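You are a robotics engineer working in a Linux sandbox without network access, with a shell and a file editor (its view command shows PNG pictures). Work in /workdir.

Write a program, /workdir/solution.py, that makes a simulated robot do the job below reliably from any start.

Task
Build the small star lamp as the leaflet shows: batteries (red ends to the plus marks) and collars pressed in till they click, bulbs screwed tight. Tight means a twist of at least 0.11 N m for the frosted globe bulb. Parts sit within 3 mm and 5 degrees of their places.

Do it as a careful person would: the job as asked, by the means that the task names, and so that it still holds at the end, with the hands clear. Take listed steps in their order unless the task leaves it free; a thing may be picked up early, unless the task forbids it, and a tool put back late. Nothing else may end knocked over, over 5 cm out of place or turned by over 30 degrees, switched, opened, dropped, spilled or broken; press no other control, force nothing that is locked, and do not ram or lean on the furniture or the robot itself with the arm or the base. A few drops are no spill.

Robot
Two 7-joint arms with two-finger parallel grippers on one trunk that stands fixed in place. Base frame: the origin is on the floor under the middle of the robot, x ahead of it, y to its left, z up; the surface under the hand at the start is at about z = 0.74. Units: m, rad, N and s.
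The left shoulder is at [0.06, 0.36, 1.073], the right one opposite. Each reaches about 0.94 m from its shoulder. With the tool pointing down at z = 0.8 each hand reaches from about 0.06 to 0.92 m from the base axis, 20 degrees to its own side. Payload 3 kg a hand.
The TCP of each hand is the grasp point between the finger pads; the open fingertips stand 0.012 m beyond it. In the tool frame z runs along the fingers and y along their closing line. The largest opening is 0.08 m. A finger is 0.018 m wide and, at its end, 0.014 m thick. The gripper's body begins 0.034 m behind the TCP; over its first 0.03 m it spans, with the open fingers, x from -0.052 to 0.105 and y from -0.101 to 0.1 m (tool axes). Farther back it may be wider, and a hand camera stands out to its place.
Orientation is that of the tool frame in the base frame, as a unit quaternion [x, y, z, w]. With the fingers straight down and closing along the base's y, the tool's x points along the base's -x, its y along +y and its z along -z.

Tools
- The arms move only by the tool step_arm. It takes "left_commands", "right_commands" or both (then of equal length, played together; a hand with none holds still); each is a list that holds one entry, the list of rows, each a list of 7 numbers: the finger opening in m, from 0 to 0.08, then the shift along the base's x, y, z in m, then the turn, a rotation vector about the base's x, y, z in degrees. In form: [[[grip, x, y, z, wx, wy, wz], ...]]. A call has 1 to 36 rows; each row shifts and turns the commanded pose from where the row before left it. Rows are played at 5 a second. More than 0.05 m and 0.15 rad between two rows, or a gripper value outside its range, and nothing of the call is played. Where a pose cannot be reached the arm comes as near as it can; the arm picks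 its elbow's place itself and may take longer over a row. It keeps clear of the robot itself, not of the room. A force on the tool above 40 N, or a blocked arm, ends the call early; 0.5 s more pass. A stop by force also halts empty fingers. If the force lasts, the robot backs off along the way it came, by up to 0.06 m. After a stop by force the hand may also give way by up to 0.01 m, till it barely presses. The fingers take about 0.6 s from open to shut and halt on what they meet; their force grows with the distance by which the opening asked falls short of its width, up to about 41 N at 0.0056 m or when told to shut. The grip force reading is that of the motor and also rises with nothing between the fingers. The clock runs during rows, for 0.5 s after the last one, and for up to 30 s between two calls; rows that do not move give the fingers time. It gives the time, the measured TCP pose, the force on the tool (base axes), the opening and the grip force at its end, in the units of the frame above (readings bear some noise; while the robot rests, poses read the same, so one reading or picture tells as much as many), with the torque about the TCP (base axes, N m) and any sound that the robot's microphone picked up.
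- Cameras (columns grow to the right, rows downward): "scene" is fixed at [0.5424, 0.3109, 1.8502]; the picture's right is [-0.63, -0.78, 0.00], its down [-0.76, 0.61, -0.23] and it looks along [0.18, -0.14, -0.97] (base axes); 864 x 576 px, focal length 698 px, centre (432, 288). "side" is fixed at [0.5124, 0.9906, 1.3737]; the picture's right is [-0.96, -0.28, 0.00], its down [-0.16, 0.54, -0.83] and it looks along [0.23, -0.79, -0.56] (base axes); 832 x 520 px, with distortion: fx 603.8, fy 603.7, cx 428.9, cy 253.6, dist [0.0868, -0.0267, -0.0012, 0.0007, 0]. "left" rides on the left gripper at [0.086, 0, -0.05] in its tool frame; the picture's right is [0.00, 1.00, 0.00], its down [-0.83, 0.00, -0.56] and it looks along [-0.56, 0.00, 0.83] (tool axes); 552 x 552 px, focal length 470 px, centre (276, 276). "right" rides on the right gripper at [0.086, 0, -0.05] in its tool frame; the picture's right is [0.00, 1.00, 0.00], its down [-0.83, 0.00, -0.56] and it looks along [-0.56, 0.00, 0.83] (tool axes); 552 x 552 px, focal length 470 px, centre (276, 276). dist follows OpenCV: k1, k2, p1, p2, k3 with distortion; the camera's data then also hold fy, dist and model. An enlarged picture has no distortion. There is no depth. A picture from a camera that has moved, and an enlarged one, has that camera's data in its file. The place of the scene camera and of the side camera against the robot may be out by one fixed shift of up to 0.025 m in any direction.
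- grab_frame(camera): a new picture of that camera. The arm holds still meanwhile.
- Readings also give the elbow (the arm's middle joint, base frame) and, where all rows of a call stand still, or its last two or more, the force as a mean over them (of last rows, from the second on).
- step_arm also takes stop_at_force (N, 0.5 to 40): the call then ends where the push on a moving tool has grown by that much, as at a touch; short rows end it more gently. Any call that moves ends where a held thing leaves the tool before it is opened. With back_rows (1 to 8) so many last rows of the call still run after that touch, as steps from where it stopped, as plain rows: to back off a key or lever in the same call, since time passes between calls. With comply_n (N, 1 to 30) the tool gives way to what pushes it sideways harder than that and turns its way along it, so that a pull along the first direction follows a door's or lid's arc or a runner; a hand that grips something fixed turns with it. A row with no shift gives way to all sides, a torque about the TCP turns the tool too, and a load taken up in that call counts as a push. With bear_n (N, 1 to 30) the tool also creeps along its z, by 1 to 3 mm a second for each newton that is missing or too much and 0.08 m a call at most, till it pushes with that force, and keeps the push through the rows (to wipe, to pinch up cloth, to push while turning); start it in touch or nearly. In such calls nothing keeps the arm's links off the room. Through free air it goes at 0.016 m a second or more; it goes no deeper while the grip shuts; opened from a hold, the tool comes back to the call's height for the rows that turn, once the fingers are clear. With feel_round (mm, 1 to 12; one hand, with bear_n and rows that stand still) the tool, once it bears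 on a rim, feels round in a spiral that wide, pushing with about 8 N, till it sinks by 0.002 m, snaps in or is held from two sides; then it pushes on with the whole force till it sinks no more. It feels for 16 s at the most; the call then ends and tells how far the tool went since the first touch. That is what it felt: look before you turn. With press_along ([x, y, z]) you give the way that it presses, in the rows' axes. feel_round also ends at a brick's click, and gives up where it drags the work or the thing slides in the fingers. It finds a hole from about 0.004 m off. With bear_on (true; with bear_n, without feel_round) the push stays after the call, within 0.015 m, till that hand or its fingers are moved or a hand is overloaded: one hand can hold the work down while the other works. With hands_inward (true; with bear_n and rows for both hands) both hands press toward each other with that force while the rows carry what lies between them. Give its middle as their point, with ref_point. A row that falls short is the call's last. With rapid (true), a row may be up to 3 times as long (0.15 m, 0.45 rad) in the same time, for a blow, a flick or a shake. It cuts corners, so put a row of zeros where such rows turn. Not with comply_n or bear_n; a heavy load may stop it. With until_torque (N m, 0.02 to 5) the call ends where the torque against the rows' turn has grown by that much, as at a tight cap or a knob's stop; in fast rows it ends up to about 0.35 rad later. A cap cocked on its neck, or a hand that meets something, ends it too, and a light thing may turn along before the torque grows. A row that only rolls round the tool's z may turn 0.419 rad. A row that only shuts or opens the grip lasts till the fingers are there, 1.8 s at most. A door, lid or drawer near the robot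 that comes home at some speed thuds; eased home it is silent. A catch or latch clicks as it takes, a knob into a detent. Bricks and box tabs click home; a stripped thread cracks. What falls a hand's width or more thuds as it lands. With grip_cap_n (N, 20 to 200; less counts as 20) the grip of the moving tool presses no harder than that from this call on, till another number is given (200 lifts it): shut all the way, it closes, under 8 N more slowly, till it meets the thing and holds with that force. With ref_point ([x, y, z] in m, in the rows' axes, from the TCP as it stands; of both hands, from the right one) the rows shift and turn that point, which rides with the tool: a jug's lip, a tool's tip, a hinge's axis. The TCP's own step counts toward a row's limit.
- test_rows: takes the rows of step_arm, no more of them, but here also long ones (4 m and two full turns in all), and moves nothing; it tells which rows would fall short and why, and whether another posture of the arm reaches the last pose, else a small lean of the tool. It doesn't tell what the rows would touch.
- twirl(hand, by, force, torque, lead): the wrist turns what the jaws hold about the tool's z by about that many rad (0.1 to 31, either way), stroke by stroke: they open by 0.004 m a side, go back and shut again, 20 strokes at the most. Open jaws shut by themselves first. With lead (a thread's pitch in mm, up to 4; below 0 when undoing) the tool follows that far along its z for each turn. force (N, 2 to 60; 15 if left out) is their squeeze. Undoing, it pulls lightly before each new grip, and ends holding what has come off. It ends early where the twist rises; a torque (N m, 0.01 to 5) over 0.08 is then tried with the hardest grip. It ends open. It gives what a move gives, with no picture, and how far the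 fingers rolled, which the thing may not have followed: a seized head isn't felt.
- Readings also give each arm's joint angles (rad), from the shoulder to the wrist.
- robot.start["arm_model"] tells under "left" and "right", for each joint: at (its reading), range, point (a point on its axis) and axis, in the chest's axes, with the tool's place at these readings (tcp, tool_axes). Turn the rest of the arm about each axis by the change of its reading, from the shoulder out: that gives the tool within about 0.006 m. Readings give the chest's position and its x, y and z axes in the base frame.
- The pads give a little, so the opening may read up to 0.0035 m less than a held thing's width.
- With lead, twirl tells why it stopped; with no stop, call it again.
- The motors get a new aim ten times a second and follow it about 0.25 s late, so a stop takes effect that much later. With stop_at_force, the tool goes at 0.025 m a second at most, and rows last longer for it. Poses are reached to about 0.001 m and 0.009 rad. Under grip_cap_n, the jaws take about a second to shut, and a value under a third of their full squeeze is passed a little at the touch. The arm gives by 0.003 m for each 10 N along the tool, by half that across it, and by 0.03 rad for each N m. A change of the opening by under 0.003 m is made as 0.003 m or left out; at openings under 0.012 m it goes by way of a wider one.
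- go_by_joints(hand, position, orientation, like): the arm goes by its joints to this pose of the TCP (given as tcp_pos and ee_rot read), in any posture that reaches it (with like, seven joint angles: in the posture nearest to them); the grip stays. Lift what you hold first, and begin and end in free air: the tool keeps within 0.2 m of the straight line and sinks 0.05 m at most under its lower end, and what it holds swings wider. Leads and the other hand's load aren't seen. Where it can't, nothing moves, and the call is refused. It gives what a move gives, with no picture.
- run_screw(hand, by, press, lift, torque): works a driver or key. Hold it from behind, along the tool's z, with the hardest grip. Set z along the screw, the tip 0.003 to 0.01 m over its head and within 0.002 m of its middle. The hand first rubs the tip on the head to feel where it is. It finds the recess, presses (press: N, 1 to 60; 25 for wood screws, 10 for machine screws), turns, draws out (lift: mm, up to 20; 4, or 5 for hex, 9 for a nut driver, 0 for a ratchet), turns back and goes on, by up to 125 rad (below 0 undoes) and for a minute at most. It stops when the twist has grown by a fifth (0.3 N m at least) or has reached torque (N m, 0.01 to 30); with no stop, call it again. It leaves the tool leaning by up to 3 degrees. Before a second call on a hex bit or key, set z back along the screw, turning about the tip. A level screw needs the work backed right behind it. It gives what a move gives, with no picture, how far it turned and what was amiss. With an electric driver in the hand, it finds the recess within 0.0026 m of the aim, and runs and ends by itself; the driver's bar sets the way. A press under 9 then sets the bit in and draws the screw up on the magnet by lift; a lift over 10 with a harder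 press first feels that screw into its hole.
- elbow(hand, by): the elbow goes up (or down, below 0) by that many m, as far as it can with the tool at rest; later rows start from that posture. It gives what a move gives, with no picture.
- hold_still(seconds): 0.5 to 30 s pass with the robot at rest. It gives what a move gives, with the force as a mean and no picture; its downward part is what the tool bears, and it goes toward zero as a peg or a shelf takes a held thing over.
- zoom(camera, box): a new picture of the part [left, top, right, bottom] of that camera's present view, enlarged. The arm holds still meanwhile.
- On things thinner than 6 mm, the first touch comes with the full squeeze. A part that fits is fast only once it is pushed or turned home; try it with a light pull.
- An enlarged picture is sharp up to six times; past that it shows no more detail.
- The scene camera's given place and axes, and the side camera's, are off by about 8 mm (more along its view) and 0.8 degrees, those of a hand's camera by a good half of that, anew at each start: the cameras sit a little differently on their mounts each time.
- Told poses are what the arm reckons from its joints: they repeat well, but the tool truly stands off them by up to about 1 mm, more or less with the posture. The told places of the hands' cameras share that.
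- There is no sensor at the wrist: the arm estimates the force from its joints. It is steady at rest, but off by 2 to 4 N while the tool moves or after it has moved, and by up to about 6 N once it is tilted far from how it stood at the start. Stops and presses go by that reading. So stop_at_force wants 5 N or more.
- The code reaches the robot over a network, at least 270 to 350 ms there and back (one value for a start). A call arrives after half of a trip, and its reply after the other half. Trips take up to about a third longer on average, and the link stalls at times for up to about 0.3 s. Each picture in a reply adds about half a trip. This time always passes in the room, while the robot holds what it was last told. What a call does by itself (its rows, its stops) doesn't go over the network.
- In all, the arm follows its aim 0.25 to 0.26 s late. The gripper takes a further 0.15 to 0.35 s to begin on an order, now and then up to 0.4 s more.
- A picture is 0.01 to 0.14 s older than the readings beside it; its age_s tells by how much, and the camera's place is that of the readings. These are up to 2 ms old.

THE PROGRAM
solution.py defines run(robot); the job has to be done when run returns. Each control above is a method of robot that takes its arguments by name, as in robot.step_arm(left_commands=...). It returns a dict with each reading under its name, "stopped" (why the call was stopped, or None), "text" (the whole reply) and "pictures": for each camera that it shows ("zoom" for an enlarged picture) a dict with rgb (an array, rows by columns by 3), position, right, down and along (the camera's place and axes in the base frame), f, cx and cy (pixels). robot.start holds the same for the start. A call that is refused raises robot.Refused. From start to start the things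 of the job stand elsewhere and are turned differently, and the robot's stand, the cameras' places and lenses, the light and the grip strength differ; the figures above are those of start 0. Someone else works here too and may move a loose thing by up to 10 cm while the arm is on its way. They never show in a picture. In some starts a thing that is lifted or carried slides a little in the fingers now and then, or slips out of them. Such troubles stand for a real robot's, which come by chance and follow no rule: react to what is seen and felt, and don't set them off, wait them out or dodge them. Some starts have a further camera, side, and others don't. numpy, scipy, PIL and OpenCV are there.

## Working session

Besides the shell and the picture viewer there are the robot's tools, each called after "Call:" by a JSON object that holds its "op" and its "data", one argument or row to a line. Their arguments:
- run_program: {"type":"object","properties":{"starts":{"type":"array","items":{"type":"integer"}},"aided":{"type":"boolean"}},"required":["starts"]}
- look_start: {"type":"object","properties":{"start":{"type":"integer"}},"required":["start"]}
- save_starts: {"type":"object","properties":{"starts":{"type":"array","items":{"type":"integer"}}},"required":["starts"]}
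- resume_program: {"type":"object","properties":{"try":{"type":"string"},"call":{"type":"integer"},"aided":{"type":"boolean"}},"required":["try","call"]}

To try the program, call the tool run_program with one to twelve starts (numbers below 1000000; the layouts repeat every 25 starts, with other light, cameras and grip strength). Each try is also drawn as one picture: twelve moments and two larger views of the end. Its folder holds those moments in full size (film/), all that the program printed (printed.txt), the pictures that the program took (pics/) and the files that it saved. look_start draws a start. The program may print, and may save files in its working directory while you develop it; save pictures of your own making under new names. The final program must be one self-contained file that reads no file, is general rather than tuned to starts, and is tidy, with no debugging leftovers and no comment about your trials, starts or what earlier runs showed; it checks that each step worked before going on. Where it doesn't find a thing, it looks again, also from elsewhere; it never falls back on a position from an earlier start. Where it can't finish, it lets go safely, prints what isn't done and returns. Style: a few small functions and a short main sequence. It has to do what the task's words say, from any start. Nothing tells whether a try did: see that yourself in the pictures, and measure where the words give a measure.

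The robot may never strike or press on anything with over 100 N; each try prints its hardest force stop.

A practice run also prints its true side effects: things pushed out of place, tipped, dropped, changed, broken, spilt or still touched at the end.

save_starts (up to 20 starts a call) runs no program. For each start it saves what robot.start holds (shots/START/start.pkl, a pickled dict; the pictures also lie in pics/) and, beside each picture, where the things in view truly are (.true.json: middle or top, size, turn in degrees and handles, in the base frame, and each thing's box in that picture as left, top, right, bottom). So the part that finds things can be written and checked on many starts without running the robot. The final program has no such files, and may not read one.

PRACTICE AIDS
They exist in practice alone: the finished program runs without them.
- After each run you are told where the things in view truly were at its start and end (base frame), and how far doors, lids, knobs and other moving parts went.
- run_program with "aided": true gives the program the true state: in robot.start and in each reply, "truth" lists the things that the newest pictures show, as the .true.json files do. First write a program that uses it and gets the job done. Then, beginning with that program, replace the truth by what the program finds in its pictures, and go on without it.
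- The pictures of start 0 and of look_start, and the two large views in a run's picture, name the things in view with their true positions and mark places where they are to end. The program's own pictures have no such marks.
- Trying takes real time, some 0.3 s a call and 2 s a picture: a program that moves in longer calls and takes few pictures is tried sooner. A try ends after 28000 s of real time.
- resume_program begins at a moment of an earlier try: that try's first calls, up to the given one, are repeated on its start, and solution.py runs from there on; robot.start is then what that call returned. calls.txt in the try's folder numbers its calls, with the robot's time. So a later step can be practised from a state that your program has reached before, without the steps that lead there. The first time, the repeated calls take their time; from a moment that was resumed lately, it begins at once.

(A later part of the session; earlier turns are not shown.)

```bash
cd /workdir; ls; cat src/build.sh; wc -l src/*.py; cat src/a_vision.py
```

```text
dev
pics
runs
shots
solution.py
src
start0
view
#!/bin/bash
# build.sh [dev [extra]] 
cd /workdir/src
if [ "$1" = dev ]; then cat a_vision.py b_hand.py c_job.py z_hook.py > ../solution.py; [ -n "$2" ] && echo "$2" >> ../solution.py; else cat a_vision.py b_hand.py c_job.py > ../solution.py; fi
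cd ..; python3 -m pyflakes solution.py 2>/dev/null; python3 -c "import solution"; wc -l solution.py
  324 src/a_vision.py
  138 src/b_hand.py
  430 src/c_job.py
   61 src/z_hook.py
  953 total
"""Builds the small star lamp: batteries, face, collars and bulbs, in the leaflet's order."""
from collections import namedtuple
from copy import copy

import cv2
import numpy as np
from scipy.ndimage import map_coordinates
from scipy.optimize import least_squares
from scipy.spatial.transform import Rotation

MM = 0.001
DEG = np.pi / 180
TABLE = 0.74
UP = np.array([0.0, 0.0, 1.0])
FIFTHS = np.arange(5) * 72 * DEG


# ---------------------------------------------------------------- poses, as 4 x 4 matrices

def frame(position=(0, 0, 0), turn=(0, 0, 0)):
    pose = np.eye(4)
    pose[:3, :3] = Rotation.from_rotvec(turn).as_matrix()
    pose[:3, 3] = position
    return pose


def apply(pose, points):
    return np.asarray(points) @ pose[:3, :3].T + pose[:3, 3]


def shifted(pose, shift):
    return frame(shift) @ pose


def yaw_of(pose):
    return np.arctan2(pose[1, 0], pose[0, 0])


def turn_of(matrix):
    return Rotation.from_matrix(matrix[:3, :3]).as_rotvec()


def level(angles):
    """Horizontal unit vectors at these angles."""
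    return np.stack([np.cos(angles), np.sin(angles), np.zeros_like(angles)], -1)


def apart(a, b):
    """Horizontal distance between two points."""
    return np.hypot(a[0] - b[0], a[1] - b[1])


def wrapped(angle, period=2 * np.pi):
    return (angle + period / 2) % period - period / 2


# ---------------------------------------------------------------- pictures

class View:
    """A hand camera's picture, white-balanced, with the camera's corrected pose."""

    def __init__(self, picture, mount, gains):
        axes = np.array([picture[key] for key in ("right", "down", "along")]).T
        self.told = frame(picture["position"], turn_of(axes))
        self.camera = self.told @ mount
        self.focal, self.centre = picture["f"], np.array([picture["cx"], picture["cy"]]) - 0.5
        r, g, b = cv2.split(cv2.GaussianBlur(np.float32(picture["rgb"] * gains), (0, 0), 0.8) + 4)
        self.red, self.yellow, self.light = np.log(r / g), np.log(g / b), g / 128
        self.shades = (self.red, self.yellow, b / 128, (r - b) / 128)
        self.clear = np.ones(g.shape, bool)

    def project(self, points, camera=None):
        camera = self.camera if camera is None else camera
        seen = (points - camera[:3, 3]) @ camera[:3, :3]
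        return seen[..., :2] / np.maximum(seen[..., 2:], MM) * self.focal + self.centre

    def hide_below(self, points):
        """Rules out the picture's rows from these points down, where the fingers and their load are."""
        self.clear[max(0, int(np.min(self.project(points)[..., 1])) - 6):] = False

    def hide(self, kind, pose):
        """Rules out what the held part covers."""
        if kind is FACE:
            self.clear &= cv2.dilate(np.uint8(is_copper(self)), np.ones((7, 7))) == 0
        else:
            self.hide_below(apply(pose, [[-25 * MM, 0, -7 * MM] if kind is BATTERY else [-17 * MM, 0, -9 * MM],
                                         [0, 0, -40 * MM * (kind is BULB)]]))

    def whole(self):
        view = copy(self)
        view.clear = np.ones_like(self.clear)
        return view

    def sample(self, image, pixels):
        return map_coordinates(np.float32(image), [pixels[..., 1], pixels[..., 0]], order=1)

    def plan(self, mask, height):
        """The mask laid on the table's grid at that height: 1 in it, -1 off it, 0 where unseen."""
        pixels = np.float32(self.project(GRID + height * UP))
        return cv2.remap(np.float32((2.0 * mask - 1) * self.clear), pixels, None, cv2.INTER_LINEAR)


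def white_balance(picture):
    """Channel gains that give the wooden table its usual colour."""
    view = View(picture, np.eye(4), np.ones(3))
    wood = (abs(view.red - 0.23) < 0.17) & (abs(view.yellow - 0.5) < 0.17)
    return np.exp([0.23 - np.median(view.red[wood]), 0, np.median(view.yellow[wood]) - 0.5])


CELL = 2.5 * MM
GRID = np.stack(np.meshgrid(np.arange(0.45, 1.0, CELL), np.arange(-0.5, 0.75, CELL), [0.0], indexing="ij"), -1)[:, :, 0]


def is_brass(view):
    rims = cv2.morphologyEx(np.uint8(view.yellow > 0.64), cv2.MORPH_OPEN, np.ones((2, 2)))
    outlines = cv2.findContours(rims, cv2.RETR_EXTERNAL, cv2.CHAIN_APPROX_SIMPLE)[0]
    return cv2.drawContours(rims, [cv2.convexHull(outline) for outline in outlines], -1, 1, -1) > 0


def is_copper(view):
    return view.red > 0.4


def is_lamp(view):
    return is_copper(view) | (view.yellow < 0.27)


def is_white(view):
    return (abs(view.yellow) < 0.25) & (view.light > 0.7)


def is_blue(view):
    return (view.yellow < -0.15) & (view.red < -0.1)


def is_red(view):
    return (view.red > 0.55) & (view.yellow < 0.3)


# ---------------------------------------------------------------- shapes
# A shape gives the edges seen from an eye, one row for each sample: point, outward direction,
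# tangent, and the blend of View.shades that drops on crossing the edge outward.

REDDER, YELLOWER, WHITER, COOLER = np.diag([1.0, 1.0, 1.0, -1.0])

SOCKET_SPREAD, SOCKET_TOP = 74.2 * MM, 45 * MM
SOCKETS = SOCKET_SPREAD * level(FIFTHS)
SLOTS = np.array([[14.5, 0, 16], [-14.5, 0, 16]]) * MM
PLUS_MARKS = np.array([[14.5, -36.2, 6], [-14.5, -36.2, 6]]) * MM
PAN_STAR, PAN_WALL = (142 * MM, 70 * MM), 35 * MM
FACE_STAR, FACE_SEAT = (133 * MM, 65.7 * MM), 27 * MM
GLOBE = 17.5 * MM


def edges(points, outward, tangents, blend):
    return np.hstack([points, outward, tangents, np.tile(blend, (len(points), 1))])


def moved(rows, pose):
    turn = pose[:3, :3].T
    return np.hstack([apply(pose, rows[:, :3]), rows[:, 3:6] @ turn, rows[:, 6:9] @ turn, rows[:, 9:]])


def circle(radius, height, blend, count=36):
    outward = level(np.arange(count) * 2 * np.pi / count)
    return edges(radius * outward + height * UP, outward, np.cross(UP, outward), blend)


def star_corners(tip, notch):
    return level(np.arange(10) * 36 * DEG) * np.tile([tip, notch], 5)[:, None]


def star(size, blend, count=16):
    corners = star_corners(*size)
    sides = np.roll(corners, -1, 0) - corners
    points = (corners[:, None] + np.linspace(0.08, 0.92, count)[:, None] * sides[:, None]).reshape(-1, 3)
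    tangents = np.repeat(sides / np.linalg.norm(sides[0]), count, 0)
    return edges(points, np.cross(tangents, UP), tangents, blend)


def facing(rows, eye):
    return ((eye - rows[:, :3]) * rows[:, 3:6]).sum(1) > 0


def prism(outline, bottom, top, eye):
    """The outline's silhouette when drawn up from bottom to top and seen from above."""
    rows = outline.copy()
    rows[:, 2] = np.where(facing(outline, eye), bottom, top)
    return rows


def flanks(radius, heights, eye, blend):
    """The two straight sides of an upright cylinder."""
    spread = np.arccos(min(1.0, radius / np.hypot(*eye[:2])))
    outward = np.repeat(level(np.arctan2(eye[1], eye[0]) + np.array([-spread, spread])), len(heights), 0)
    return edges(radius * outward + np.tile(heights, 2)[:, None] * UP, outward, np.tile(UP, (len(outward), 1)), blend)


def socket_shape(eye):
    return np.vstack([circle(10.65 * MM, 44.7 * MM, WHITER), circle(7.27 * MM, 44.6 * MM, -WHITER)])


def lamp_shape(eye):
    return np.vstack([prism(star(PAN_STAR, COOLER), 0.6 * MM, PAN_WALL, eye)]
                     + [moved(socket_shape(eye - place), frame(place)) for place in SOCKETS])


def face_shape(eye):
    hole = circle(11.7 * MM, 0, -REDDER, 24)
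    hole[:, 3:6] *= -1
    hole[:, 9:] *= -1
    return prism(np.vstack([star(FACE_STAR, REDDER, 32)] + [moved(hole, frame(place)) for place in SOCKETS]), 0, 3 * MM, eye)


def collar_shape(eye):
    outside = circle(15.5 * MM, 0, YELLOWER, 60)
    rim = circle(15.5 * MM, 5.8 * MM, -REDDER, 60)
    return np.vstack([prism(outside, -7 * MM, 6 * MM, eye), rim[facing(rim, eye)]])


def globe_shape(eye):
    distance = np.linalg.norm(eye)
    axis = np.cross(UP, eye)
    toward = frame(turn=axis / np.linalg.norm(axis) * np.arccos(eye[2] / distance))
    ring = circle(GLOBE * np.sqrt(1 - (GLOBE / distance) ** 2), GLOBE ** 2 / distance, 0.5 * WHITER - YELLOWER, 72)
    return moved(ring, toward)


def battery_shape(eye):
    """The battery lies along x, its red end ahead."""
    laid = frame(turn=(0, -90 * DEG, 0))
    eye = apply(laid.T, eye)
    end, seam = circle(7 * MM, 24.7 * MM, COOLER), circle(7 * MM, -10.7 * MM, COOLER)
    end, seam = end[facing(end, eye) != (eye[2] > 25 * MM)], seam[facing(seam, eye)]
    seam[:, 3:6] = -UP
    return moved(np.vstack([end, seam, flanks(7 * MM, np.linspace(-8, 22, 16) * MM, eye, COOLER),
                            flanks(7 * MM, np.linspace(-22, -13, 5) * MM, eye, REDDER)]), laid)


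def box(left, right, half):
    return np.array([[left, -half], [right, -half], [right, half], [left, half]]) * MM


class Kind:
    def __init__(self, name, shape, rest, heights, patches, yaws):
        self.name, self.shape, self.rest, self.heights, self.patches, self.yaws = name, shape, rest, heights, patches, yaws


LAMP = Kind("pan", lamp_shape, 0, (0, PAN_WALL), [(is_lamp, star_corners(*PAN_STAR))], np.arange(0, 72, 4) * DEG)
FACE = Kind("face", face_shape, 0, (0, 3 * MM), [(is_copper, star_corners(*FACE_STAR))], np.arange(0, 72, 4) * DEG)
COLLAR = Kind("collar", collar_shape, 7 * MM, (-7 * MM, 7 * MM), [(is_brass, circle(15.5 * MM, 0, WHITER))], [0])
BULB = Kind("bulb", globe_shape, 42.5 * MM, (-4 * MM, 4 * MM), [(is_white, circle(GLOBE, 0, WHITER))], [0])
BATTERY = Kind("battery", battery_shape, 13 * MM, (-2 * MM, 2 * MM),
               [(is_blue, box(-25, 11, 7)), (is_red, box(11, 25, 7))], np.arange(0, 360, 12) * DEG)


# ---------------------------------------------------------------- finding and measuring things

def stencil(outline, yaw):
    """A filter that answers 1 to a patch of this outline: a band inside it less a band outside."""
    size = 2 * int(np.linalg.norm(outline[:, :2], axis=1).max() / CELL) + 13
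    corners = outline[:, :2] @ frame(turn=yaw * UP)[:2, :2].T / CELL + size / 2
    fine = cv2.fillPoly(np.zeros((4 * size,) * 2, np.float32), [np.int32(4 * corners[:, ::-1])], 1)
    patch = cv2.resize(fine, (size, size), interpolation=cv2.INTER_AREA)
    bands = cv2.GaussianBlur(patch, (0, 0), 1.2) - cv2.GaussianBlur(patch, (0, 0), 2.5)
    return bands / (bands * (2 * patch - 1)).sum()


def spot(view, kind, height, least=0.45):
    """Rough poses of the things of a kind that the view shows at that height, best first."""
    plans = [np.minimum(*[view.plan(mask(view), height + z) for z in kind.heights]) for mask, _ in kind.patches]
    scores = np.array([np.mean([cv2.filter2D(plan, -1, stencil(outline, yaw), borderType=cv2.BORDER_CONSTANT)
                                for plan, (_, outline) in zip(plans, kind.patches)], 0) for yaw in kind.yaws])
    best, poses = scores.max(0), []
    while best.max() > least and len(poses) < 12:
        cell = np.unravel_index(best.argmax(), best.shape)
        poses.append(frame(GRID[cell] + height * UP, kind.yaws[scores[:, cell[0], cell[1]].argmax()] * UP))
        best[np.linalg.norm(GRID - GRID[cell], axis=2) < 0.02] = 0
    return poses


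def trace(view, shape, pose, reach):
    """Looks for each visible edge sample up to reach pixels to either side of where it is expected."""
    rows = shape(apply(np.linalg.inv(pose), view.camera[:3, 3]))
    pixels, outward, ahead = [view.project(apply(pose, rows[:, :3] + 1e-4 * way))
                              for way in (0, rows[:, 3:6], rows[:, 6:9])]
    normals = (ahead - pixels)[:, ::-1] * [1, -1]
    normals *= (np.sign((normals * (outward - pixels)).sum(1)) / (np.linalg.norm(normals, axis=1) + 1e-9))[:, None]
    offsets = np.arange(-reach - 1, reach + 1.1, 0.5)
    line = pixels[:, None] + offsets[:, None] * normals[:, None]
    visible = view.sample(view.clear, line[:, [len(offsets) // 2 - 5, len(offsets) // 2 + 5]]).min(1) > 0.99
    rows, line, pixels, normals = rows[visible], line[visible], pixels[visible], normals[visible]
    profile = sum(view.sample(shade, line) * rows[:, [9 + k]] for k, shade in enumerate(view.shades))
    drop = (profile[:, :-2] - profile[:, 2:]) * (view.sample(view.clear, line) > 0.99)[:, 2:]
    peak = 1 + (drop * (1 - 0.5 * (offsets[1:-1] / reach) ** 2))[:, 1:-1].argmax(1)
    before, top, after = [drop[np.arange(len(drop)), peak + k] for k in (-1, 0, 1)]
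    offset = offsets[peak + 1] + 0.25 * np.clip((before - after) / np.minimum(before - 2 * top + after, -1e-6), -2, 2)
    weights = np.clip((top - 0.015) / 0.03, 0, 1)
    return rows[:, :3], pixels + offset[:, None] * normals, normals * weights[:, None]


def misses(view, traced, pose, camera=None):
    points, found, normals = traced
    return ((view.project(apply(pose, points), camera) - found) * normals).sum(1)


def refine(view, shape, pose, give, reaches=(10, 5, 3, 2)):
    """Fits the pose to the picture's edges; give is the doubt in its six freedoms (mm, degrees).

    Returns the pose and the share of the visible edges that bear it out."""
    scale = np.array(give) * np.repeat([MM, DEG], 3)
    step = np.zeros(6)

    def stepped(step):
        return pose @ frame(*np.split(step * scale, 2))

    for reach in reaches:
        traced = trace(view, shape, stepped(step), reach)
        if len(traced[0]) < 15:
            return pose, 0.0
        step = least_squares(lambda s: np.r_[misses(view, traced, stepped(s)), s], step,
                             loss="cauchy", f_scale=reach / 3, max_nfev=12).x
    sharp = np.linalg.norm(traced[2], axis=1) > 0.5
    return stepped(step), np.mean(sharp & (abs(misses(view, traced, stepped(step))) < 1.2))
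```

```bash
cd /workdir; cat src/b_hand.py; cat src/z_hook.py
```

```text
# ---------------------------------------------------------------- the hands

class Setback(Exception):
    """A step did not work out and may be tried again."""


DOWN = frame(turn=(0, np.pi, 0))
CAMERA = frame((0.086, 0, -0.05), (0, -34.2 * DEG, 0)) @ frame(turn=90 * DEG * UP)
SIGHT = apply(CAMERA, [0, -0.12, 1]) - CAMERA[:3, 3]
ARM_LENGTH = 0.705


def stance(position, heading, lean):
    """A tool pose: pointing down, turned to the heading, then tipped by the rotation vector lean."""
    return frame(position, lean) @ frame(turn=heading * UP) @ DOWN


def backed(pose, distance):
    return pose @ frame(-distance * UP)


class Hand:
    def __init__(self, robot, side):
        self.robot, self.side = robot, side
        self.sign = 1 if side == "left" else -1
        self.shoulder = np.array([0.06, 0.36 * self.sign, 1.073])
        self.heading = (-45 if side == "left" else 180) * DEG
        self.gains = white_balance(robot.start["pictures"][side])
        self.mount, self.offset = np.eye(4), np.eye(4)
        self.grip, self.clicks = 0.08, 0
        self.read(robot.start)

    def read(self, reply):
        turn = Rotation.from_quat(reply[self.side + "_ee_rot"]).as_rotvec()
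        self.told = frame(reply[self.side + "_tcp_pos"], turn)
        self.pose = self.told @ self.offset
        self.opening = reply[self.side + "_opening"]
        self.torque = reply[self.side + "_torque"][2]
        self.clicks += "snap" in (reply.get("heard") or "")
        return reply

    def look(self):
        """Takes a picture; the camera's place also tells the hand's pose, more steadily than its reading."""
        reply = self.read(self.robot.grab_frame(camera=self.side))
        view = View(reply["pictures"][self.side], self.mount, self.gains)
        self.pose = view.told @ np.linalg.inv(CAMERA)
        change = np.linalg.inv(self.told @ self.offset) @ self.pose
        self.offset = self.offset @ frame(0.3 * change[:3, 3], 0.3 * turn_of(change))
        view.hide_below(apply(self.pose, [0.011, 0, 0.014]))
        return view

    def play(self, rows, **options):
        """Plays rows of shift and turn (rad) at the present grip; tells why they stopped, if they did."""
        rows = [[self.grip, *map(float, row[:3]), *map(float, np.degrees(row[3:]))] for row in rows]
        for first in range(0, len(rows), 36):
            reply = self.read(self.robot.step_arm(**{self.side + "_commands": [rows[first:first + 36]]}, **options))
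            if reply["stopped"]:
                return reply["stopped"]
        return None

    def jaws(self, opening):
        self.grip = opening
        self.play([np.zeros(6)])

    def bearing(self, point):
        return np.arctan2(point[1] - self.shoulder[1], point[0] - self.shoulder[0])

    def parts_of(self, pose):
        """Position, heading and lean of a pose, the heading taken within the wrist's range."""
        axis = np.cross(-UP, pose[:3, 2])
        lean = axis / np.sinc(np.arccos(np.clip(-pose[2, 2], -1, 1)) / np.pi)
        middle = self.bearing(pose[:3, 3]) - self.sign * 45 * DEG
        return np.r_[pose[:3, 3], middle + wrapped(yaw_of(frame(turn=-lean) @ pose @ DOWN) - middle), lean]

    def move(self, *targets, pace=0.04, **options):
        """Goes through the poses in straight lines, pace metres a row at most."""
        path = [self.pose]
        for target in targets:
            start, change = self.parts_of(path[-1]), self.parts_of(target) - self.parts_of(path[-1])
            turning = np.linalg.norm(change[4:]) * 1.2 + abs(change[3])
            count = int(max(np.linalg.norm(change[:3]) / pace, turning / 0.14)) + 1
            path += [stance(at[:3], at[3], at[4:]) for at in start + np.outer(np.arange(1, count + 1) / count, change)]
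        return self.play([np.r_[b[:3, 3] - a[:3, 3], turn_of(b[:3, :3] @ a[:3, :3].T)]
                          for a, b in zip(path, path[1:])], **options)

    def reach(self, *targets):
        """Moves through free air, and makes sure that the hand has arrived."""
        for _ in range(3):
            if self.move(*targets):
                raise Setback(f"the {self.side} hand met something on its way")
            targets = targets[-1:]
            error = np.linalg.inv(self.pose) @ targets[0]
            if np.linalg.norm(error[:3, 3]) < 1.5 * MM and np.linalg.norm(turn_of(error)) < DEG:
                return
        raise Setback(f"the {self.side} hand can't reach {targets[0][:3, 3].round(3)}")

    def travel(self, target, height=TABLE + 0.115):
        """Goes to the pose by way of a height that clears the work."""
        ends = [shifted(pose, (height - pose[2, 3]) * UP) for pose in (self.pose, target) if pose[2, 3] < height]
        self.reach(*ends, target)

    def sink(self, depth, force, pace=3 * MM):
        """Goes straight down till it meets that force; tells whether it did."""
        return bool(self.move(shifted(self.pose, -depth * UP), pace=pace, stop_at_force=force))

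    def rise(self, height):
        self.move(shifted(self.pose, height * UP), pace=0.02)

    def can_reach(self, pose):
        arm = apply(pose, -0.207 * UP) - self.shoulder
        across = arm - (arm @ pose[:3, 2]) * pose[:3, 2]
        return np.linalg.norm(arm - 0.088 * across / np.linalg.norm(across)) < ARM_LENGTH

    def aimed(self, position, heading, pitch=0.0):
        """The pose at that heading from the arm's bearing; a pitch tips the fingers to the camera's side."""
        return frame(position, (self.bearing(position) + heading) * UP) @ DOWN @ frame(turn=(0, pitch, 0))

    def leaning(self, position, heading, lean):
        """The pose at that heading from the arm's bearing, leaning away from the shoulder."""
        bearing = self.bearing(position)
        return stance(position, bearing + heading, -lean * level(bearing + 90 * DEG))

    def look_at(self, point, distance, heading=None):
        """Aims the camera at the point from that far off and takes a picture."""
        heading = self.heading if heading is None else heading
        for lean in np.arange(20 if heading == 180 * DEG else 0, 41, 2) * DEG:
            pose = self.leaning(point, heading, lean) @ frame(-distance * SIGHT - CAMERA[:3, 3])
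            if self.can_reach(pose):
                break
        self.travel(pose)
        return self.look()

    def park(self):
        place = np.array([0.52, 0.47 if self.side == "left" else -0.3, TABLE + 0.25])
        if np.linalg.norm(self.pose[:3, 3] - place) > 0.02:
            self.travel(self.leaning(place, self.parts_of(self.pose)[3] - self.bearing(self.pose[:3, 3]), 0))


# ================= development hooks (not in the final program) =================
import pickle as _pk, time as _time, traceback as _tb
_S = dict(t=0.0, n=0, truth=None, calls=0, w0=_time.time())
def _f(T): return f"{(T[:3,3]*1000).round(1).tolist()} {np.degrees(turn_of(T)).round(1).tolist()}".replace(', ',' ')
def _log(*a): print(f"[{_S['t']:6.1f} c{_S['calls']}]", *a)
class _Robot:
    def __init__(s, r): s._r = r; s.start = r.start; s.Refused = r.Refused
    def __getattr__(s, name):
        def call(**k):
            r = getattr(s._r, name)(**k); _S['t'] = r.get('time_s', _S['t']); _S['calls'] += 1; _S['last'] = r
            if r.get('truth'): _S['truth'] = r['truth']
            sd = 'left' if 'left_commands' in k else 'right'
            short = [l for l in r['text'].split('\n') if 'short' in l or 'reach' in l]
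            if name == 'step_arm' and (r['stopped'] or r.get('heard') or short or 'stop_at_force' in k or 'until_torque' in k):
                _log('    ', sd[0], {a: b for a, b in k.items() if 'commands' not in a}, r[sd+'_tcp_pos'], 'f', r[sd+'_ft_force'], 'tq', r[sd+'_torque'][2], 'op', r[sd+'_opening'], (r['stopped'] or '')[:60], r.get('heard') or '', [x[:120] for x in short] or '')
            return r
        return call
def _near(point, word):
    T = [t for t in (_S['truth'] or []) if word in t['name']]
    if not T: return ''
    t = min(T, key=lambda t: np.linalg.norm(np.array(t['centre']) - point)); return f"truth {t['centre']} yaw {t['yaw']} tilt {t.get('tilt')}"
_W = dict(pan='pan', face='face', collar='collar', bulb='globe', battery='blue b')
_look = Hand.look
def _look2(s):
    v = _look(s); _S['n'] += 1; v.n = _S['n']; p = dict(_S['last']['pictures'][s.side])
    p.update(mount=s.mount, gains=s.gains, pose=s.pose, told=s.told, opening=s.opening, truth=_S['last'].get('truth'), lamp=getattr(_S.get('job'), 'lamp', None), call=_S['calls'])
    p['rgb'] = cv2.imencode('.png', p['rgb'])[1]; _pk.dump(p, open(f"v{v.n:03d}.pkl", 'wb')); return v
Hand.look = _look2
_refine = refine
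def refine(*a, **k):
    _S['fit'] = _refine(*a, **k); return _S['fit']
def _wrap(name, after, owner=None):
    f = getattr(owner, name) if owner else globals()[name]
    def g(*a, **k):
        r = f(*a, **k); after(r, *a, **k); return r
    g.__name__ = name
    setattr(owner, name, g) if owner else globals().__setitem__(name, g)
_wrap('sight', lambda r, job, v, kind: (r or hasattr(v,'n')) and _log(f"  v{getattr(v,'n',0)} sight", kind.name, [(p[:3,3]*1000).round(1).tolist() for p in r]), Job)
_wrap('track_lamp', lambda r, job, v: _log(f"  v{v.n} lamp", _f(_S['fit'][0]), 'q %.2f' % _S['fit'][1]), Job)
_wrap('calibrate', lambda r, job, h: _log('  mount', h.side, _f(h.mount), 'lamp', _f(job.lamp), 'offset', _f(h.offset), _near(job.lamp[:3,3], 'pan')))
_wrap('look_closely', lambda r, job, h, kind, g: _log(f"  v{r[0].n} close", _f(r[1]), 'q %.2f' % _S['fit'][1], _near(r[1][:3,3], _W[kind.name])))
_wrap('grasp', lambda r, h, kind, part, g: _log(f"  v{_S['n']} grasp held", _f(r), 'op', h.opening, 'err', _f(np.linalg.inv(g) @ h.pose), _near(part[:3,3], _W[kind.name])))
_wrap('check_hold', lambda r, h, kind, held, v: _log(f"  v{v.n} hold change", _f(np.linalg.inv(held) @ r), 'q %.2f' % _S['fit'][1], 'at', ((h.pose @ r)[:3,3]*1000).round(1), _near((h.pose @ r)[:3,3], _W[kind.name])))
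_wrap('set_down', lambda r, job, h, kind, held, seat, *a: _log('  set down off', _f(np.linalg.inv(job.lamp @ seat) @ h.pose @ r)))
_wrap('bulb_height', lambda r, job, v, i: _log(f"  v{v.n} bulb {i} height", r and round(r*1000, 2), 'off', ((_S['fit'][0][:3,3]-job.socket(i))*1000).round(1), 'q %.2f' % _S['fit'][1], _near(job.socket(i, 0.06), 'globe')))
_wrap('twist', lambda r, h, angle, *a, **k: _log('    twist %.0f of %.0f tq %.2f' % (r[0]/DEG, angle/DEG, h.torque)))
_attempt = attempt
def attempt(job, step, *a):
    _S['job'] = job; _log('==', step.__name__, [x for x in a if isinstance(x, (int, np.integer))], 'wall %.0f' % (_time.time()-_S['w0']))
    if _S.get('stop') == step.__name__: raise Setback('dev stop')
    r = _attempt(job, step, *a)
    _pk.dump(dict(lamp=job.lamp, left=job.left.mount, right=job.right.mount, lg=job.left.gains, rg=job.right.gains, seen=job.last_seen), open(f"state{_S['calls']:04d}.pkl", 'wb'))
    return r
_run = run
def run(robot):
    print('wall start', _time.strftime('%H:%M:%S'))
    try: _run(_Robot(robot))
    except Exception: print(_tb.format_exc())
    _log('end wall %.0f' % (_time.time()-_S['w0']))
```

```bash
cd /workdir; cat src/c_job.py
```

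```text
# ---------------------------------------------------------------- keeping track of the work

LOOKOUTS = [np.array([x, y, TABLE]) for x in (0.66, 0.82) for y in (-0.25, 0.0, 0.25, 0.5)]
FLAT = (10, 10, 1, 0, 0, 5)


class Job:
    def __init__(self, robot):
        self.left, self.right = Hand(robot, "left"), Hand(robot, "right")
        self.lamp = None
        self.spare = {}
        self.last_seen = {}
        for hand in (self.right, self.left):
            view = View(robot.start["pictures"][hand.side], hand.mount, hand.gains)
            for kind in (LAMP, FACE, COLLAR, BULB, BATTERY):
                self.sight(view, kind)

    def take_turn(self, hand):
        """Clears the other hand out of this one's way."""
        (self.right if hand is self.left else self.left).park()
        return hand

    def sight(self, view, kind):
        """The poses of the loose things of a kind that the view shows."""
        found = []
        for guess in spot(view, kind, TABLE + kind.rest, 0.25 if kind in (LAMP, FACE) else 0.45)[:7]:
            pose, merit = refine(view, kind.shape, guess, (10, 10, 5, 0, 0, 8 * (len(kind.yaws) > 1)))
            if merit > 0.62 and abs(pose[2, 3] - guess[2, 3]) < 0.02 and all(apart(pose[:3, 3], p[:3, 3]) > 0.012 for p in found):
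                found.append(pose)
        if self.lamp is not None and kind is not LAMP:
            found = [pose for pose in found if apart(pose[:3, 3], self.lamp[:3, 3]) > 0.085]
        if found:
            self.last_seen[kind.name] = np.mean([pose[:3, 3] for pose in found], 0)
        return found

    def search(self, hand, kind):
        """Looks over the table, first where the kind was last seen, till it finds one or more."""
        first = self.last_seen.get(kind.name, LOOKOUTS[1])
        for point in [first] + sorted(LOOKOUTS, key=lambda point: apart(point, first)):
            if apart(point, hand.shoulder) < 0.95:
                found = self.sight(hand.look_at(point, 0.36), kind)
                if found:
                    return found
        raise Setback(f"no {kind.name} is to be seen")

    def update_lamp(self, pose):
        """Takes this pose for the lamp, numbering its five like points as before."""
        if self.lamp is not None:
            change = yaw_of(pose) - yaw_of(self.lamp)
            pose = pose @ frame(turn=(wrapped(change, 72 * DEG) - change) * UP)
        self.lamp = frame([*pose[:2, 3], TABLE], yaw_of(pose) * UP)
        self.last_seen[LAMP.name] = self.lamp[:3, 3]

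    def track_lamp(self, view):
        """Measures the lamp anew; tells whether it is about where it was."""
        pose, merit = refine(view, lamp_shape, self.lamp, (5, 5, 0.3, 0, 0, 3), (16, 8, 4, 2, 2))
        if merit > 0.5:
            self.update_lamp(pose)
        return merit > 0.5

    def find_lamp(self, hand):
        self.update_lamp(self.search(hand, LAMP)[0])

    def socket(self, index, height=0.0):
        return apply(self.lamp, SOCKETS[index] + height * UP)


def calibrate(job, hand):
    """Finds how the hand's camera sits on its mount, from views of the lamp from three sides."""
    job.take_turn(hand)
    sightings = []
    for heading in (60, -40, -140) if hand is job.left else (0, 90, 180):
        known = job.last_seen.get(LAMP.name)
        view = hand.look_at(known + 0.03 * UP, 0.27, heading * DEG) if known is not None else None
        found = job.sight(view, LAMP) if view else []
        if not found:
            job.find_lamp(hand)
            raise Setback("the pan was not where it had been seen")
        job.update_lamp(found[0])
        pose = refine(view, lamp_shape, job.lamp, (20, 20, 20, 3, 3, 5))[0]
        sightings.append((view, trace(view, lamp_shape, pose, 2)))

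    def unpack(x):
        return frame(x[:3], x[3:6]), job.lamp @ frame(x[6:9], x[9] * UP)

    def errors(x):
        mount, lamp = unpack(x)
        return np.concatenate([misses(view, traced, lamp, view.told @ mount) for view, traced in sightings] + [[x[8] / (0.05 * MM)]])

    rough = least_squares(errors, np.zeros(10), x_scale=0.01)
    fit = least_squares(errors, rough.x, x_scale=0.01, loss="cauchy", f_scale=0.7)
    if np.mean(abs(fit.fun) < 1.2) < 0.8:
        raise Setback("the views of the pan disagree")
    hand.mount, lamp = unpack(fit.x)
    job.update_lamp(lamp)
    return [view for view, _ in sightings]


def find_plus_side(job, hand, views):
    """Numbers the lamp's points so that its plus marks lie where PLUS_MARKS has them."""
    turns = [job.lamp @ frame(turn=angle * UP) for angle in FIFTHS]
    votes = [sum(view.sample(view.red > 0.4, view.project(apply(lamp, PLUS_MARKS), view.told @ hand.mount)).sum()
                 for view in views) for lamp in turns]
    if max(votes) < 1.5:
        raise Setback("the plus marks are not to be seen")
    job.lamp = turns[np.argmax(votes)]


# ---------------------------------------------------------------- taking a part and setting it on the lamp

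Hold = namedtuple("Hold", "above opening width release")
HOLDS = {"battery": Hold(7.5 * MM, 0.03, 0.013, 0.018), "face": Hold(19.5 * MM, 0.045, 0.0233, 0.04),
         "collar": Hold(10.5 * MM, 0.043, 0.0293, 0.04), "bulb": Hold(0, 0.046, 0.0328, 0.046)}


def look_closely(job, hand, kind, grip):
    """Goes to just short of the grip and measures the part there; None where it has gone."""
    hand.grip = HOLDS[kind.name].opening
    hand.travel(backed(grip, 0.07))
    view = hand.look()
    found = [pose for pose in job.sight(view, kind) if apart(pose[:3, 3], grip[:3, 3]) < 0.012]
    if not found:
        job.spare[kind.name] = []
        raise Setback(f"the {kind.name} is no longer where it was")
    level_guess = frame([*found[0][:2, 3], TABLE + kind.rest], yaw_of(found[0]) * UP)
    return view, refine(view, kind.shape, level_guess, (5, 5, 0.05, 0, 0, 3 * (len(kind.yaws) > 1)))[0]


def next_spare(job, hand, kind, order):
    if not job.spare.get(kind.name):
        job.spare[kind.name] = job.search(hand, kind)
    job.spare[kind.name].sort(key=lambda pose: order(pose[:3, 3]))
    return job.spare[kind.name].pop(0)


def grasp(hand, kind, part, grip):
    """Closes the fingers on the part and lifts it; returns its pose in the tool's frame."""
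    hold = HOLDS[kind.name]
    hand.reach(backed(grip, 0.02))
    if hand.move(grip, pace=0.01):
        raise Setback(f"the fingers met something beside the {kind.name}")
    hand.jaws(0.0)
    hand.look()
    if abs(hand.opening - hold.width) > 2.5 * MM:
        hand.jaws(hold.opening)
        raise Setback(f"the fingers missed the {kind.name}")
    return np.linalg.inv(hand.pose) @ part


def check_hold(hand, kind, held, view):
    """The part's pose in the fingers as the view shows it."""
    if abs(hand.opening - HOLDS[kind.name].width) > 4 * MM:
        raise Setback(f"the {kind.name} slipped out of the fingers")
    pose, merit = refine(view.whole(), kind.shape, hand.pose @ held, (0.02, 2, 5, 0, 0, 2 * (kind is FACE)), (24, 12, 6, 3, 2))
    return np.linalg.inv(hand.pose) @ pose if merit > 0.35 else held


def line_up(job, hand, kind, held, seat, lift):
    """Brings the held part to that far above its seat on the lamp, measuring both on the way."""
    def hover():
        return shifted(job.lamp @ seat @ np.linalg.inv(held), lift * UP)

    hand.travel(backed(hover(), 0.04), TABLE + (0.145 if kind is BULB else 0.095))
    view = hand.look()
    held = check_hold(hand, kind, held, view)
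    view.hide(kind, hand.pose @ held)
    if not job.track_lamp(view):
        job.find_lamp(hand)
        return line_up(job, hand, kind, held, seat, lift)
    hand.reach(hover())
    held = check_hold(hand, kind, held, hand.look())
    hand.move(hover())
    return held


def set_down(job, hand, kind, held, seat, lift, slack):
    """Lowers the held part till it rests no more than slack above its seat."""
    for _ in range(4):
        held = line_up(job, hand, kind, held, seat, lift)
        touched = hand.sink(lift + 6 * MM, 10)
        gap = (hand.pose @ held)[2, 3] - (job.lamp @ seat)[2, 3]
        if gap < slack:
            return held
        hand.rise(lift)
    raise Setback(f"the {kind.name} won't go into its place")


def press_home(hand, clicks, forces):
    """Presses down with rising force till a click more than that count is heard."""
    for force in forces:
        if hand.clicks == clicks:
            hand.sink(0.025, force)
    return hand.clicks > clicks


def pitch_for(hand, stops, pitches):
    """The first pitch with which the hand reaches all of these (position, heading) stops."""
    for pitch in np.array(pitches) * DEG:
        if all(hand.can_reach(hand.aimed(position, heading, pitch)) for position, heading in stops):
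            return pitch
    return pitches[-1] * DEG


# ---------------------------------------------------------------- the leaflet's steps

def find_pan(job):
    find_plus_side(job, job.left, calibrate(job, job.left))


def fit_battery(job, index):
    hand, hold = job.take_turn(job.left), HOLDS["battery"]
    seat = frame(SLOTS[index], -90 * DEG * UP)

    def grip_on(part):
        stops = [(pose[:3, 3] + hold.above * UP, yaw_of(pose) - hand.bearing(pose[:3, 3])) for pose in (part, job.lamp @ seat)]
        return hand.aimed(*stops[0], pitch_for(hand, stops, range(0, -21, -2)))

    part = next_spare(job, hand, BATTERY, lambda point: -point[0])
    part = look_closely(job, hand, BATTERY, grip_on(part))[1]
    held = grasp(hand, BATTERY, part, grip_on(part))
    clicks = hand.clicks
    set_down(job, hand, BATTERY, held, seat, 16 * MM, 8 * MM)
    clicked = press_home(hand, clicks, (14, 22))
    hand.jaws(hold.release)
    hand.rise(0.05)
    if not clicked:
        raise Setback("the battery did not click")


def lay_face(job):
    hand, hold = job.take_turn(job.left), HOLDS["face"]

    def squared(pose):
        """Of the five like poses, the one that suits the wrist."""
        off = yaw_of(pose) - hand.bearing(pose[:3, 3]) + 20 * DEG
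        return pose @ frame(turn=(wrapped(off, 72 * DEG) - off) * UP)

    def grip_on(part):
        stops = [(pose[:3, 3] + hold.above * UP, yaw_of(pose) - hand.bearing(pose[:3, 3])) for pose in (part, job.lamp @ seat)]
        return hand.aimed(*stops[0], pitch_for(hand, stops, range(0, -21, -2)))

    seat = shifted(np.linalg.inv(job.lamp) @ squared(job.lamp), FACE_SEAT * UP)
    part = squared(next_spare(job, hand, FACE, lambda point: 0))
    hand.grip = hold.opening
    found = job.sight(hand.look_at(part[:3, 3], 0.25, yaw_of(part) - hand.bearing(part[:3, 3])), FACE)
    if not found:
        raise Setback("the face is no longer where it was")
    part = squared(frame([*found[0][:2, 3], TABLE], yaw_of(found[0]) * UP))
    hand.travel(backed(grip_on(part), 0.05))
    held = grasp(hand, FACE, part, grip_on(part))
    set_down(job, hand, FACE, held, seat, 22 * MM, 2.5 * MM)
    hand.jaws(hold.release)
    hand.rise(0.05)


BETWEEN_ARMS = np.array([0.69, 0.12, TABLE])


def draw_near(job):
    """Slides the lamp by the face's knob to where both hands reach all of its sockets."""
    if apart(job.lamp[:3, 3], BETWEEN_ARMS) < 0.015:
        return
    hand, hold = job.take_turn(job.left), HOLDS["face"]
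    hand.grip = hold.opening
    if not job.track_lamp(hand.look_at(job.lamp[:3, 3] + 0.03 * UP, 0.22, 0)):
        job.find_lamp(hand)
    knob = job.lamp[:3, 3] + (FACE_SEAT + hold.above) * UP
    grip = hand.aimed(knob, 0, pitch_for(hand, [(knob, 0)], range(0, -21, -2)))
    hand.travel(backed(grip, 0.04))
    grasp(hand, FACE, job.lamp, grip)
    way = BETWEEN_ARMS - job.lamp[:3, 3]
    hand.move(shifted(grip, way * [1, 0, 0]), shifted(grip, way), pace=0.015)
    job.update_lamp(shifted(job.lamp, (hand.pose - grip)[:3, 3]))
    hand.jaws(hold.release)
    hand.rise(0.05)


def roomy_heading(hand, view, centre, opening):
    """The heading at which the open fingers stand on bare table on both sides of the centre."""
    bare = (abs(view.yellow - 0.5) < 0.09) & (view.red < 0.35)
    pads = np.array([[x, side * (opening / 2 + y), 0] for x in np.linspace(-14, 14, 5) * MM
                     for y in np.linspace(2, 19, 5) * MM for side in (-1, 1)])

    def crowding(heading):
        spots = apply(frame([*centre[:2], TABLE], (hand.bearing(centre) + heading) * UP), pads)
        pixels = [view.project(spots + height * UP) for height in (0, 12 * MM)]
        return np.minimum(*[view.sample(~bare & view.clear, at) for at in pixels]).mean() + 0.02 * abs(heading - hand.heading)

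    return min(np.arange(90, 201, 10) * DEG, key=crowding)


def fit_collar(job, index):
    hold = HOLDS["collar"]
    if not job.right.can_reach(job.right.aimed(job.socket(index, SOCKET_TOP), job.right.heading, 26 * DEG)):
        draw_near(job)
    hand = job.take_turn(job.right)
    part = next_spare(job, hand, COLLAR, lambda point: -point[1])
    pitch = pitch_for(hand, [(point, hand.heading) for point in (part[:3, 3], job.socket(index, SOCKET_TOP))], range(16, 33))
    view, part = look_closely(job, hand, COLLAR, hand.aimed(part[:3, 3] + hold.above * UP, hand.heading, pitch))
    heading = roomy_heading(hand, view, part[:3, 3], hold.opening)
    part = frame(part[:3, 3], (hand.bearing(part[:3, 3]) + heading) * UP)
    held = grasp(hand, COLLAR, part, hand.aimed(part[:3, 3] + hold.above * UP, heading, pitch))
    seat = frame(SOCKETS[index] + 37 * MM * UP, (hand.bearing(job.socket(index)) + hand.heading - yaw_of(job.lamp)) * UP)
    clicks = hand.clicks
    held = set_down(job, hand, COLLAR, held, seat, 19 * MM, 5 * MM)
    top = (hand.pose @ held)[:3, 3] + 7 * MM * UP
    hand.jaws(hold.release)
    if hand.clicks == clicks:
        hand.reach(hand.aimed(top + 4 * MM * UP, hand.heading, pitch) @ frame((7.5 * MM, 0, -12 * MM)))
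        hand.jaws(0.023)
    clicked = press_home(hand, clicks, (25, 38, 40))
    hand.rise(0.04)
    if not clicked:
        raise Setback("the collar did not click")


LOOSE_BULB, TIGHT_BULB, THREAD = 75.5 * MM, 66.8 * MM, 2.82 * MM


def bulb_height(job, view, index):
    """How high the middle of the bulb in that socket stands over the table; None where there is none."""
    for height in (LOOSE_BULB, TIGHT_BULB):
        pose, merit = refine(view, globe_shape, frame(job.socket(index, height)), (3, 3, 5, 0, 0, 0), (16, 8, 4, 2))
        if merit > 0.55 and apart(pose[:3, 3], job.socket(index)) < 4 * MM:
            return pose[2, 3] - TABLE
    return None


def stand_bulb(job, index):
    hand = job.take_turn(job.right)
    part = next_spare(job, hand, BULB, lambda point: apart(point, hand.shoulder))
    pitch = pitch_for(hand, [(point, hand.heading) for point in (part[:3, 3], job.socket(index, LOOSE_BULB))], range(10, 41))
    part = look_closely(job, hand, BULB, hand.aimed(part[:3, 3], hand.heading, pitch))[1]
    part = frame(part[:3, 3], (hand.bearing(part[:3, 3]) + hand.heading) * UP)
    held = grasp(hand, BULB, part, hand.aimed(part[:3, 3], hand.heading, pitch))
    seat = frame(SOCKETS[index] + LOOSE_BULB * UP, (hand.bearing(job.socket(index)) + hand.heading - yaw_of(job.lamp)) * UP)
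    set_down(job, hand, BULB, held, seat, 12 * MM, 2.5 * MM)
    hand.jaws(HOLDS["bulb"].release)
    hand.reach(backed(hand.pose, 0.065))
    if bulb_height(job, hand.look(), index) is None:
        raise Setback("the bulb does not stand in its socket")


def twist(hand, angle, step, **options):
    """Turns the hand clockwise about its axis, following the thread; returns how far it got and why it stopped."""
    count, before = int(np.ceil(angle / step)), hand.parts_of(hand.pose)[3]
    stopped = hand.play([np.array([0, 0, -THREAD / (2 * np.pi), 0, 0, -1]) * angle / count] * count, **options)
    return before - hand.parts_of(hand.pose)[3], stopped


def screw_down(hand, expected):
    """Turns the bulb between the open fingers, stroke by stroke, till it resists."""
    turned, room = 0.0, 300 * DEG
    hand.jaws(0.0)
    while turned < expected + 200 * DEG:
        if room < 30 * DEG:
            back, opened = np.array([0, 0, 0, 0, 0, (300 * DEG - room) / 13]), HOLDS["bulb"].opening
            hand.jaws(opened)
            hand.play([back] * 13)
            hand.jaws(0.0)
            room = 300 * DEG
        free = expected - turned - 70 * DEG
        angle, step = (free, 23 * DEG) if free > 15 * DEG else (60 * DEG, 5 * DEG)
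        done, stopped = twist(hand, min(angle, room - 8 * DEG), step, until_torque=0.3)
        if stopped:
            done += twist(hand, 4 * DEG, 2 * DEG)[0]
        turned, room = turned + done, room - done
        if hand.torque > 0.42:
            break
    hand.jaws(HOLDS["bulb"].opening)


def tighten_bulb(job, index):
    """Screws the bulb down till the whole lamp turns with it, which takes well over the twist asked for."""
    hand = job.take_turn(job.left)
    hand.grip = HOLDS["bulb"].opening
    hand.travel(hand.aimed(job.socket(index, LOOSE_BULB + 0.06), 105 * DEG))
    view = hand.look()
    if not job.track_lamp(view):
        job.find_lamp(hand)
        raise Setback("the lamp is no longer where it was")
    height, yaw = bulb_height(job, view, index), yaw_of(job.lamp)
    if height is None:
        raise Setback("the socket holds no bulb")
    hand.reach(hand.aimed(job.socket(index, height), 105 * DEG))
    screw_down(hand, (height - TIGHT_BULB) / THREAD * 2 * np.pi)
    hand.rise(0.075)
    view = hand.look()
    pivot = frame(job.socket(index))
    job.lamp = pivot @ frame(turn=-7 * DEG * UP) @ np.linalg.inv(pivot) @ job.lamp
    if not job.track_lamp(view):
        job.find_lamp(hand)
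    height = bulb_height(job, view, index)
    if wrapped(yaw - yaw_of(job.lamp)) < 2.5 * DEG or height is None or height > TIGHT_BULB + 1.5 * MM:
        raise Setback("the bulb is not tight yet")


def attempt(job, step, *arguments):
    for _ in range(4):
        try:
            return step(job, *arguments)
        except Setback as setback:
            print(f"{step.__name__}: {setback}")
    raise Setback(f"{step.__name__} failed")


def by_distance(job, hand):
    return sorted(range(5), key=lambda index: apart(job.socket(index), hand.shoulder))


def run(robot):
    job = Job(robot)
    try:
        attempt(job, find_pan)
        for index in range(2):
            attempt(job, fit_battery, index)
        attempt(job, lay_face)
        attempt(job, calibrate, job.right)
        for index in by_distance(job, job.right):
            attempt(job, fit_collar, index)
        attempt(job, draw_near)
        for index in by_distance(job, job.right)[::-1]:
            attempt(job, stand_bulb, index)
        for index in range(5):
            attempt(job, tighten_bulb, index)
    except Setback as setback:
        print("Not finished:", setback)
    job.left.park()
```

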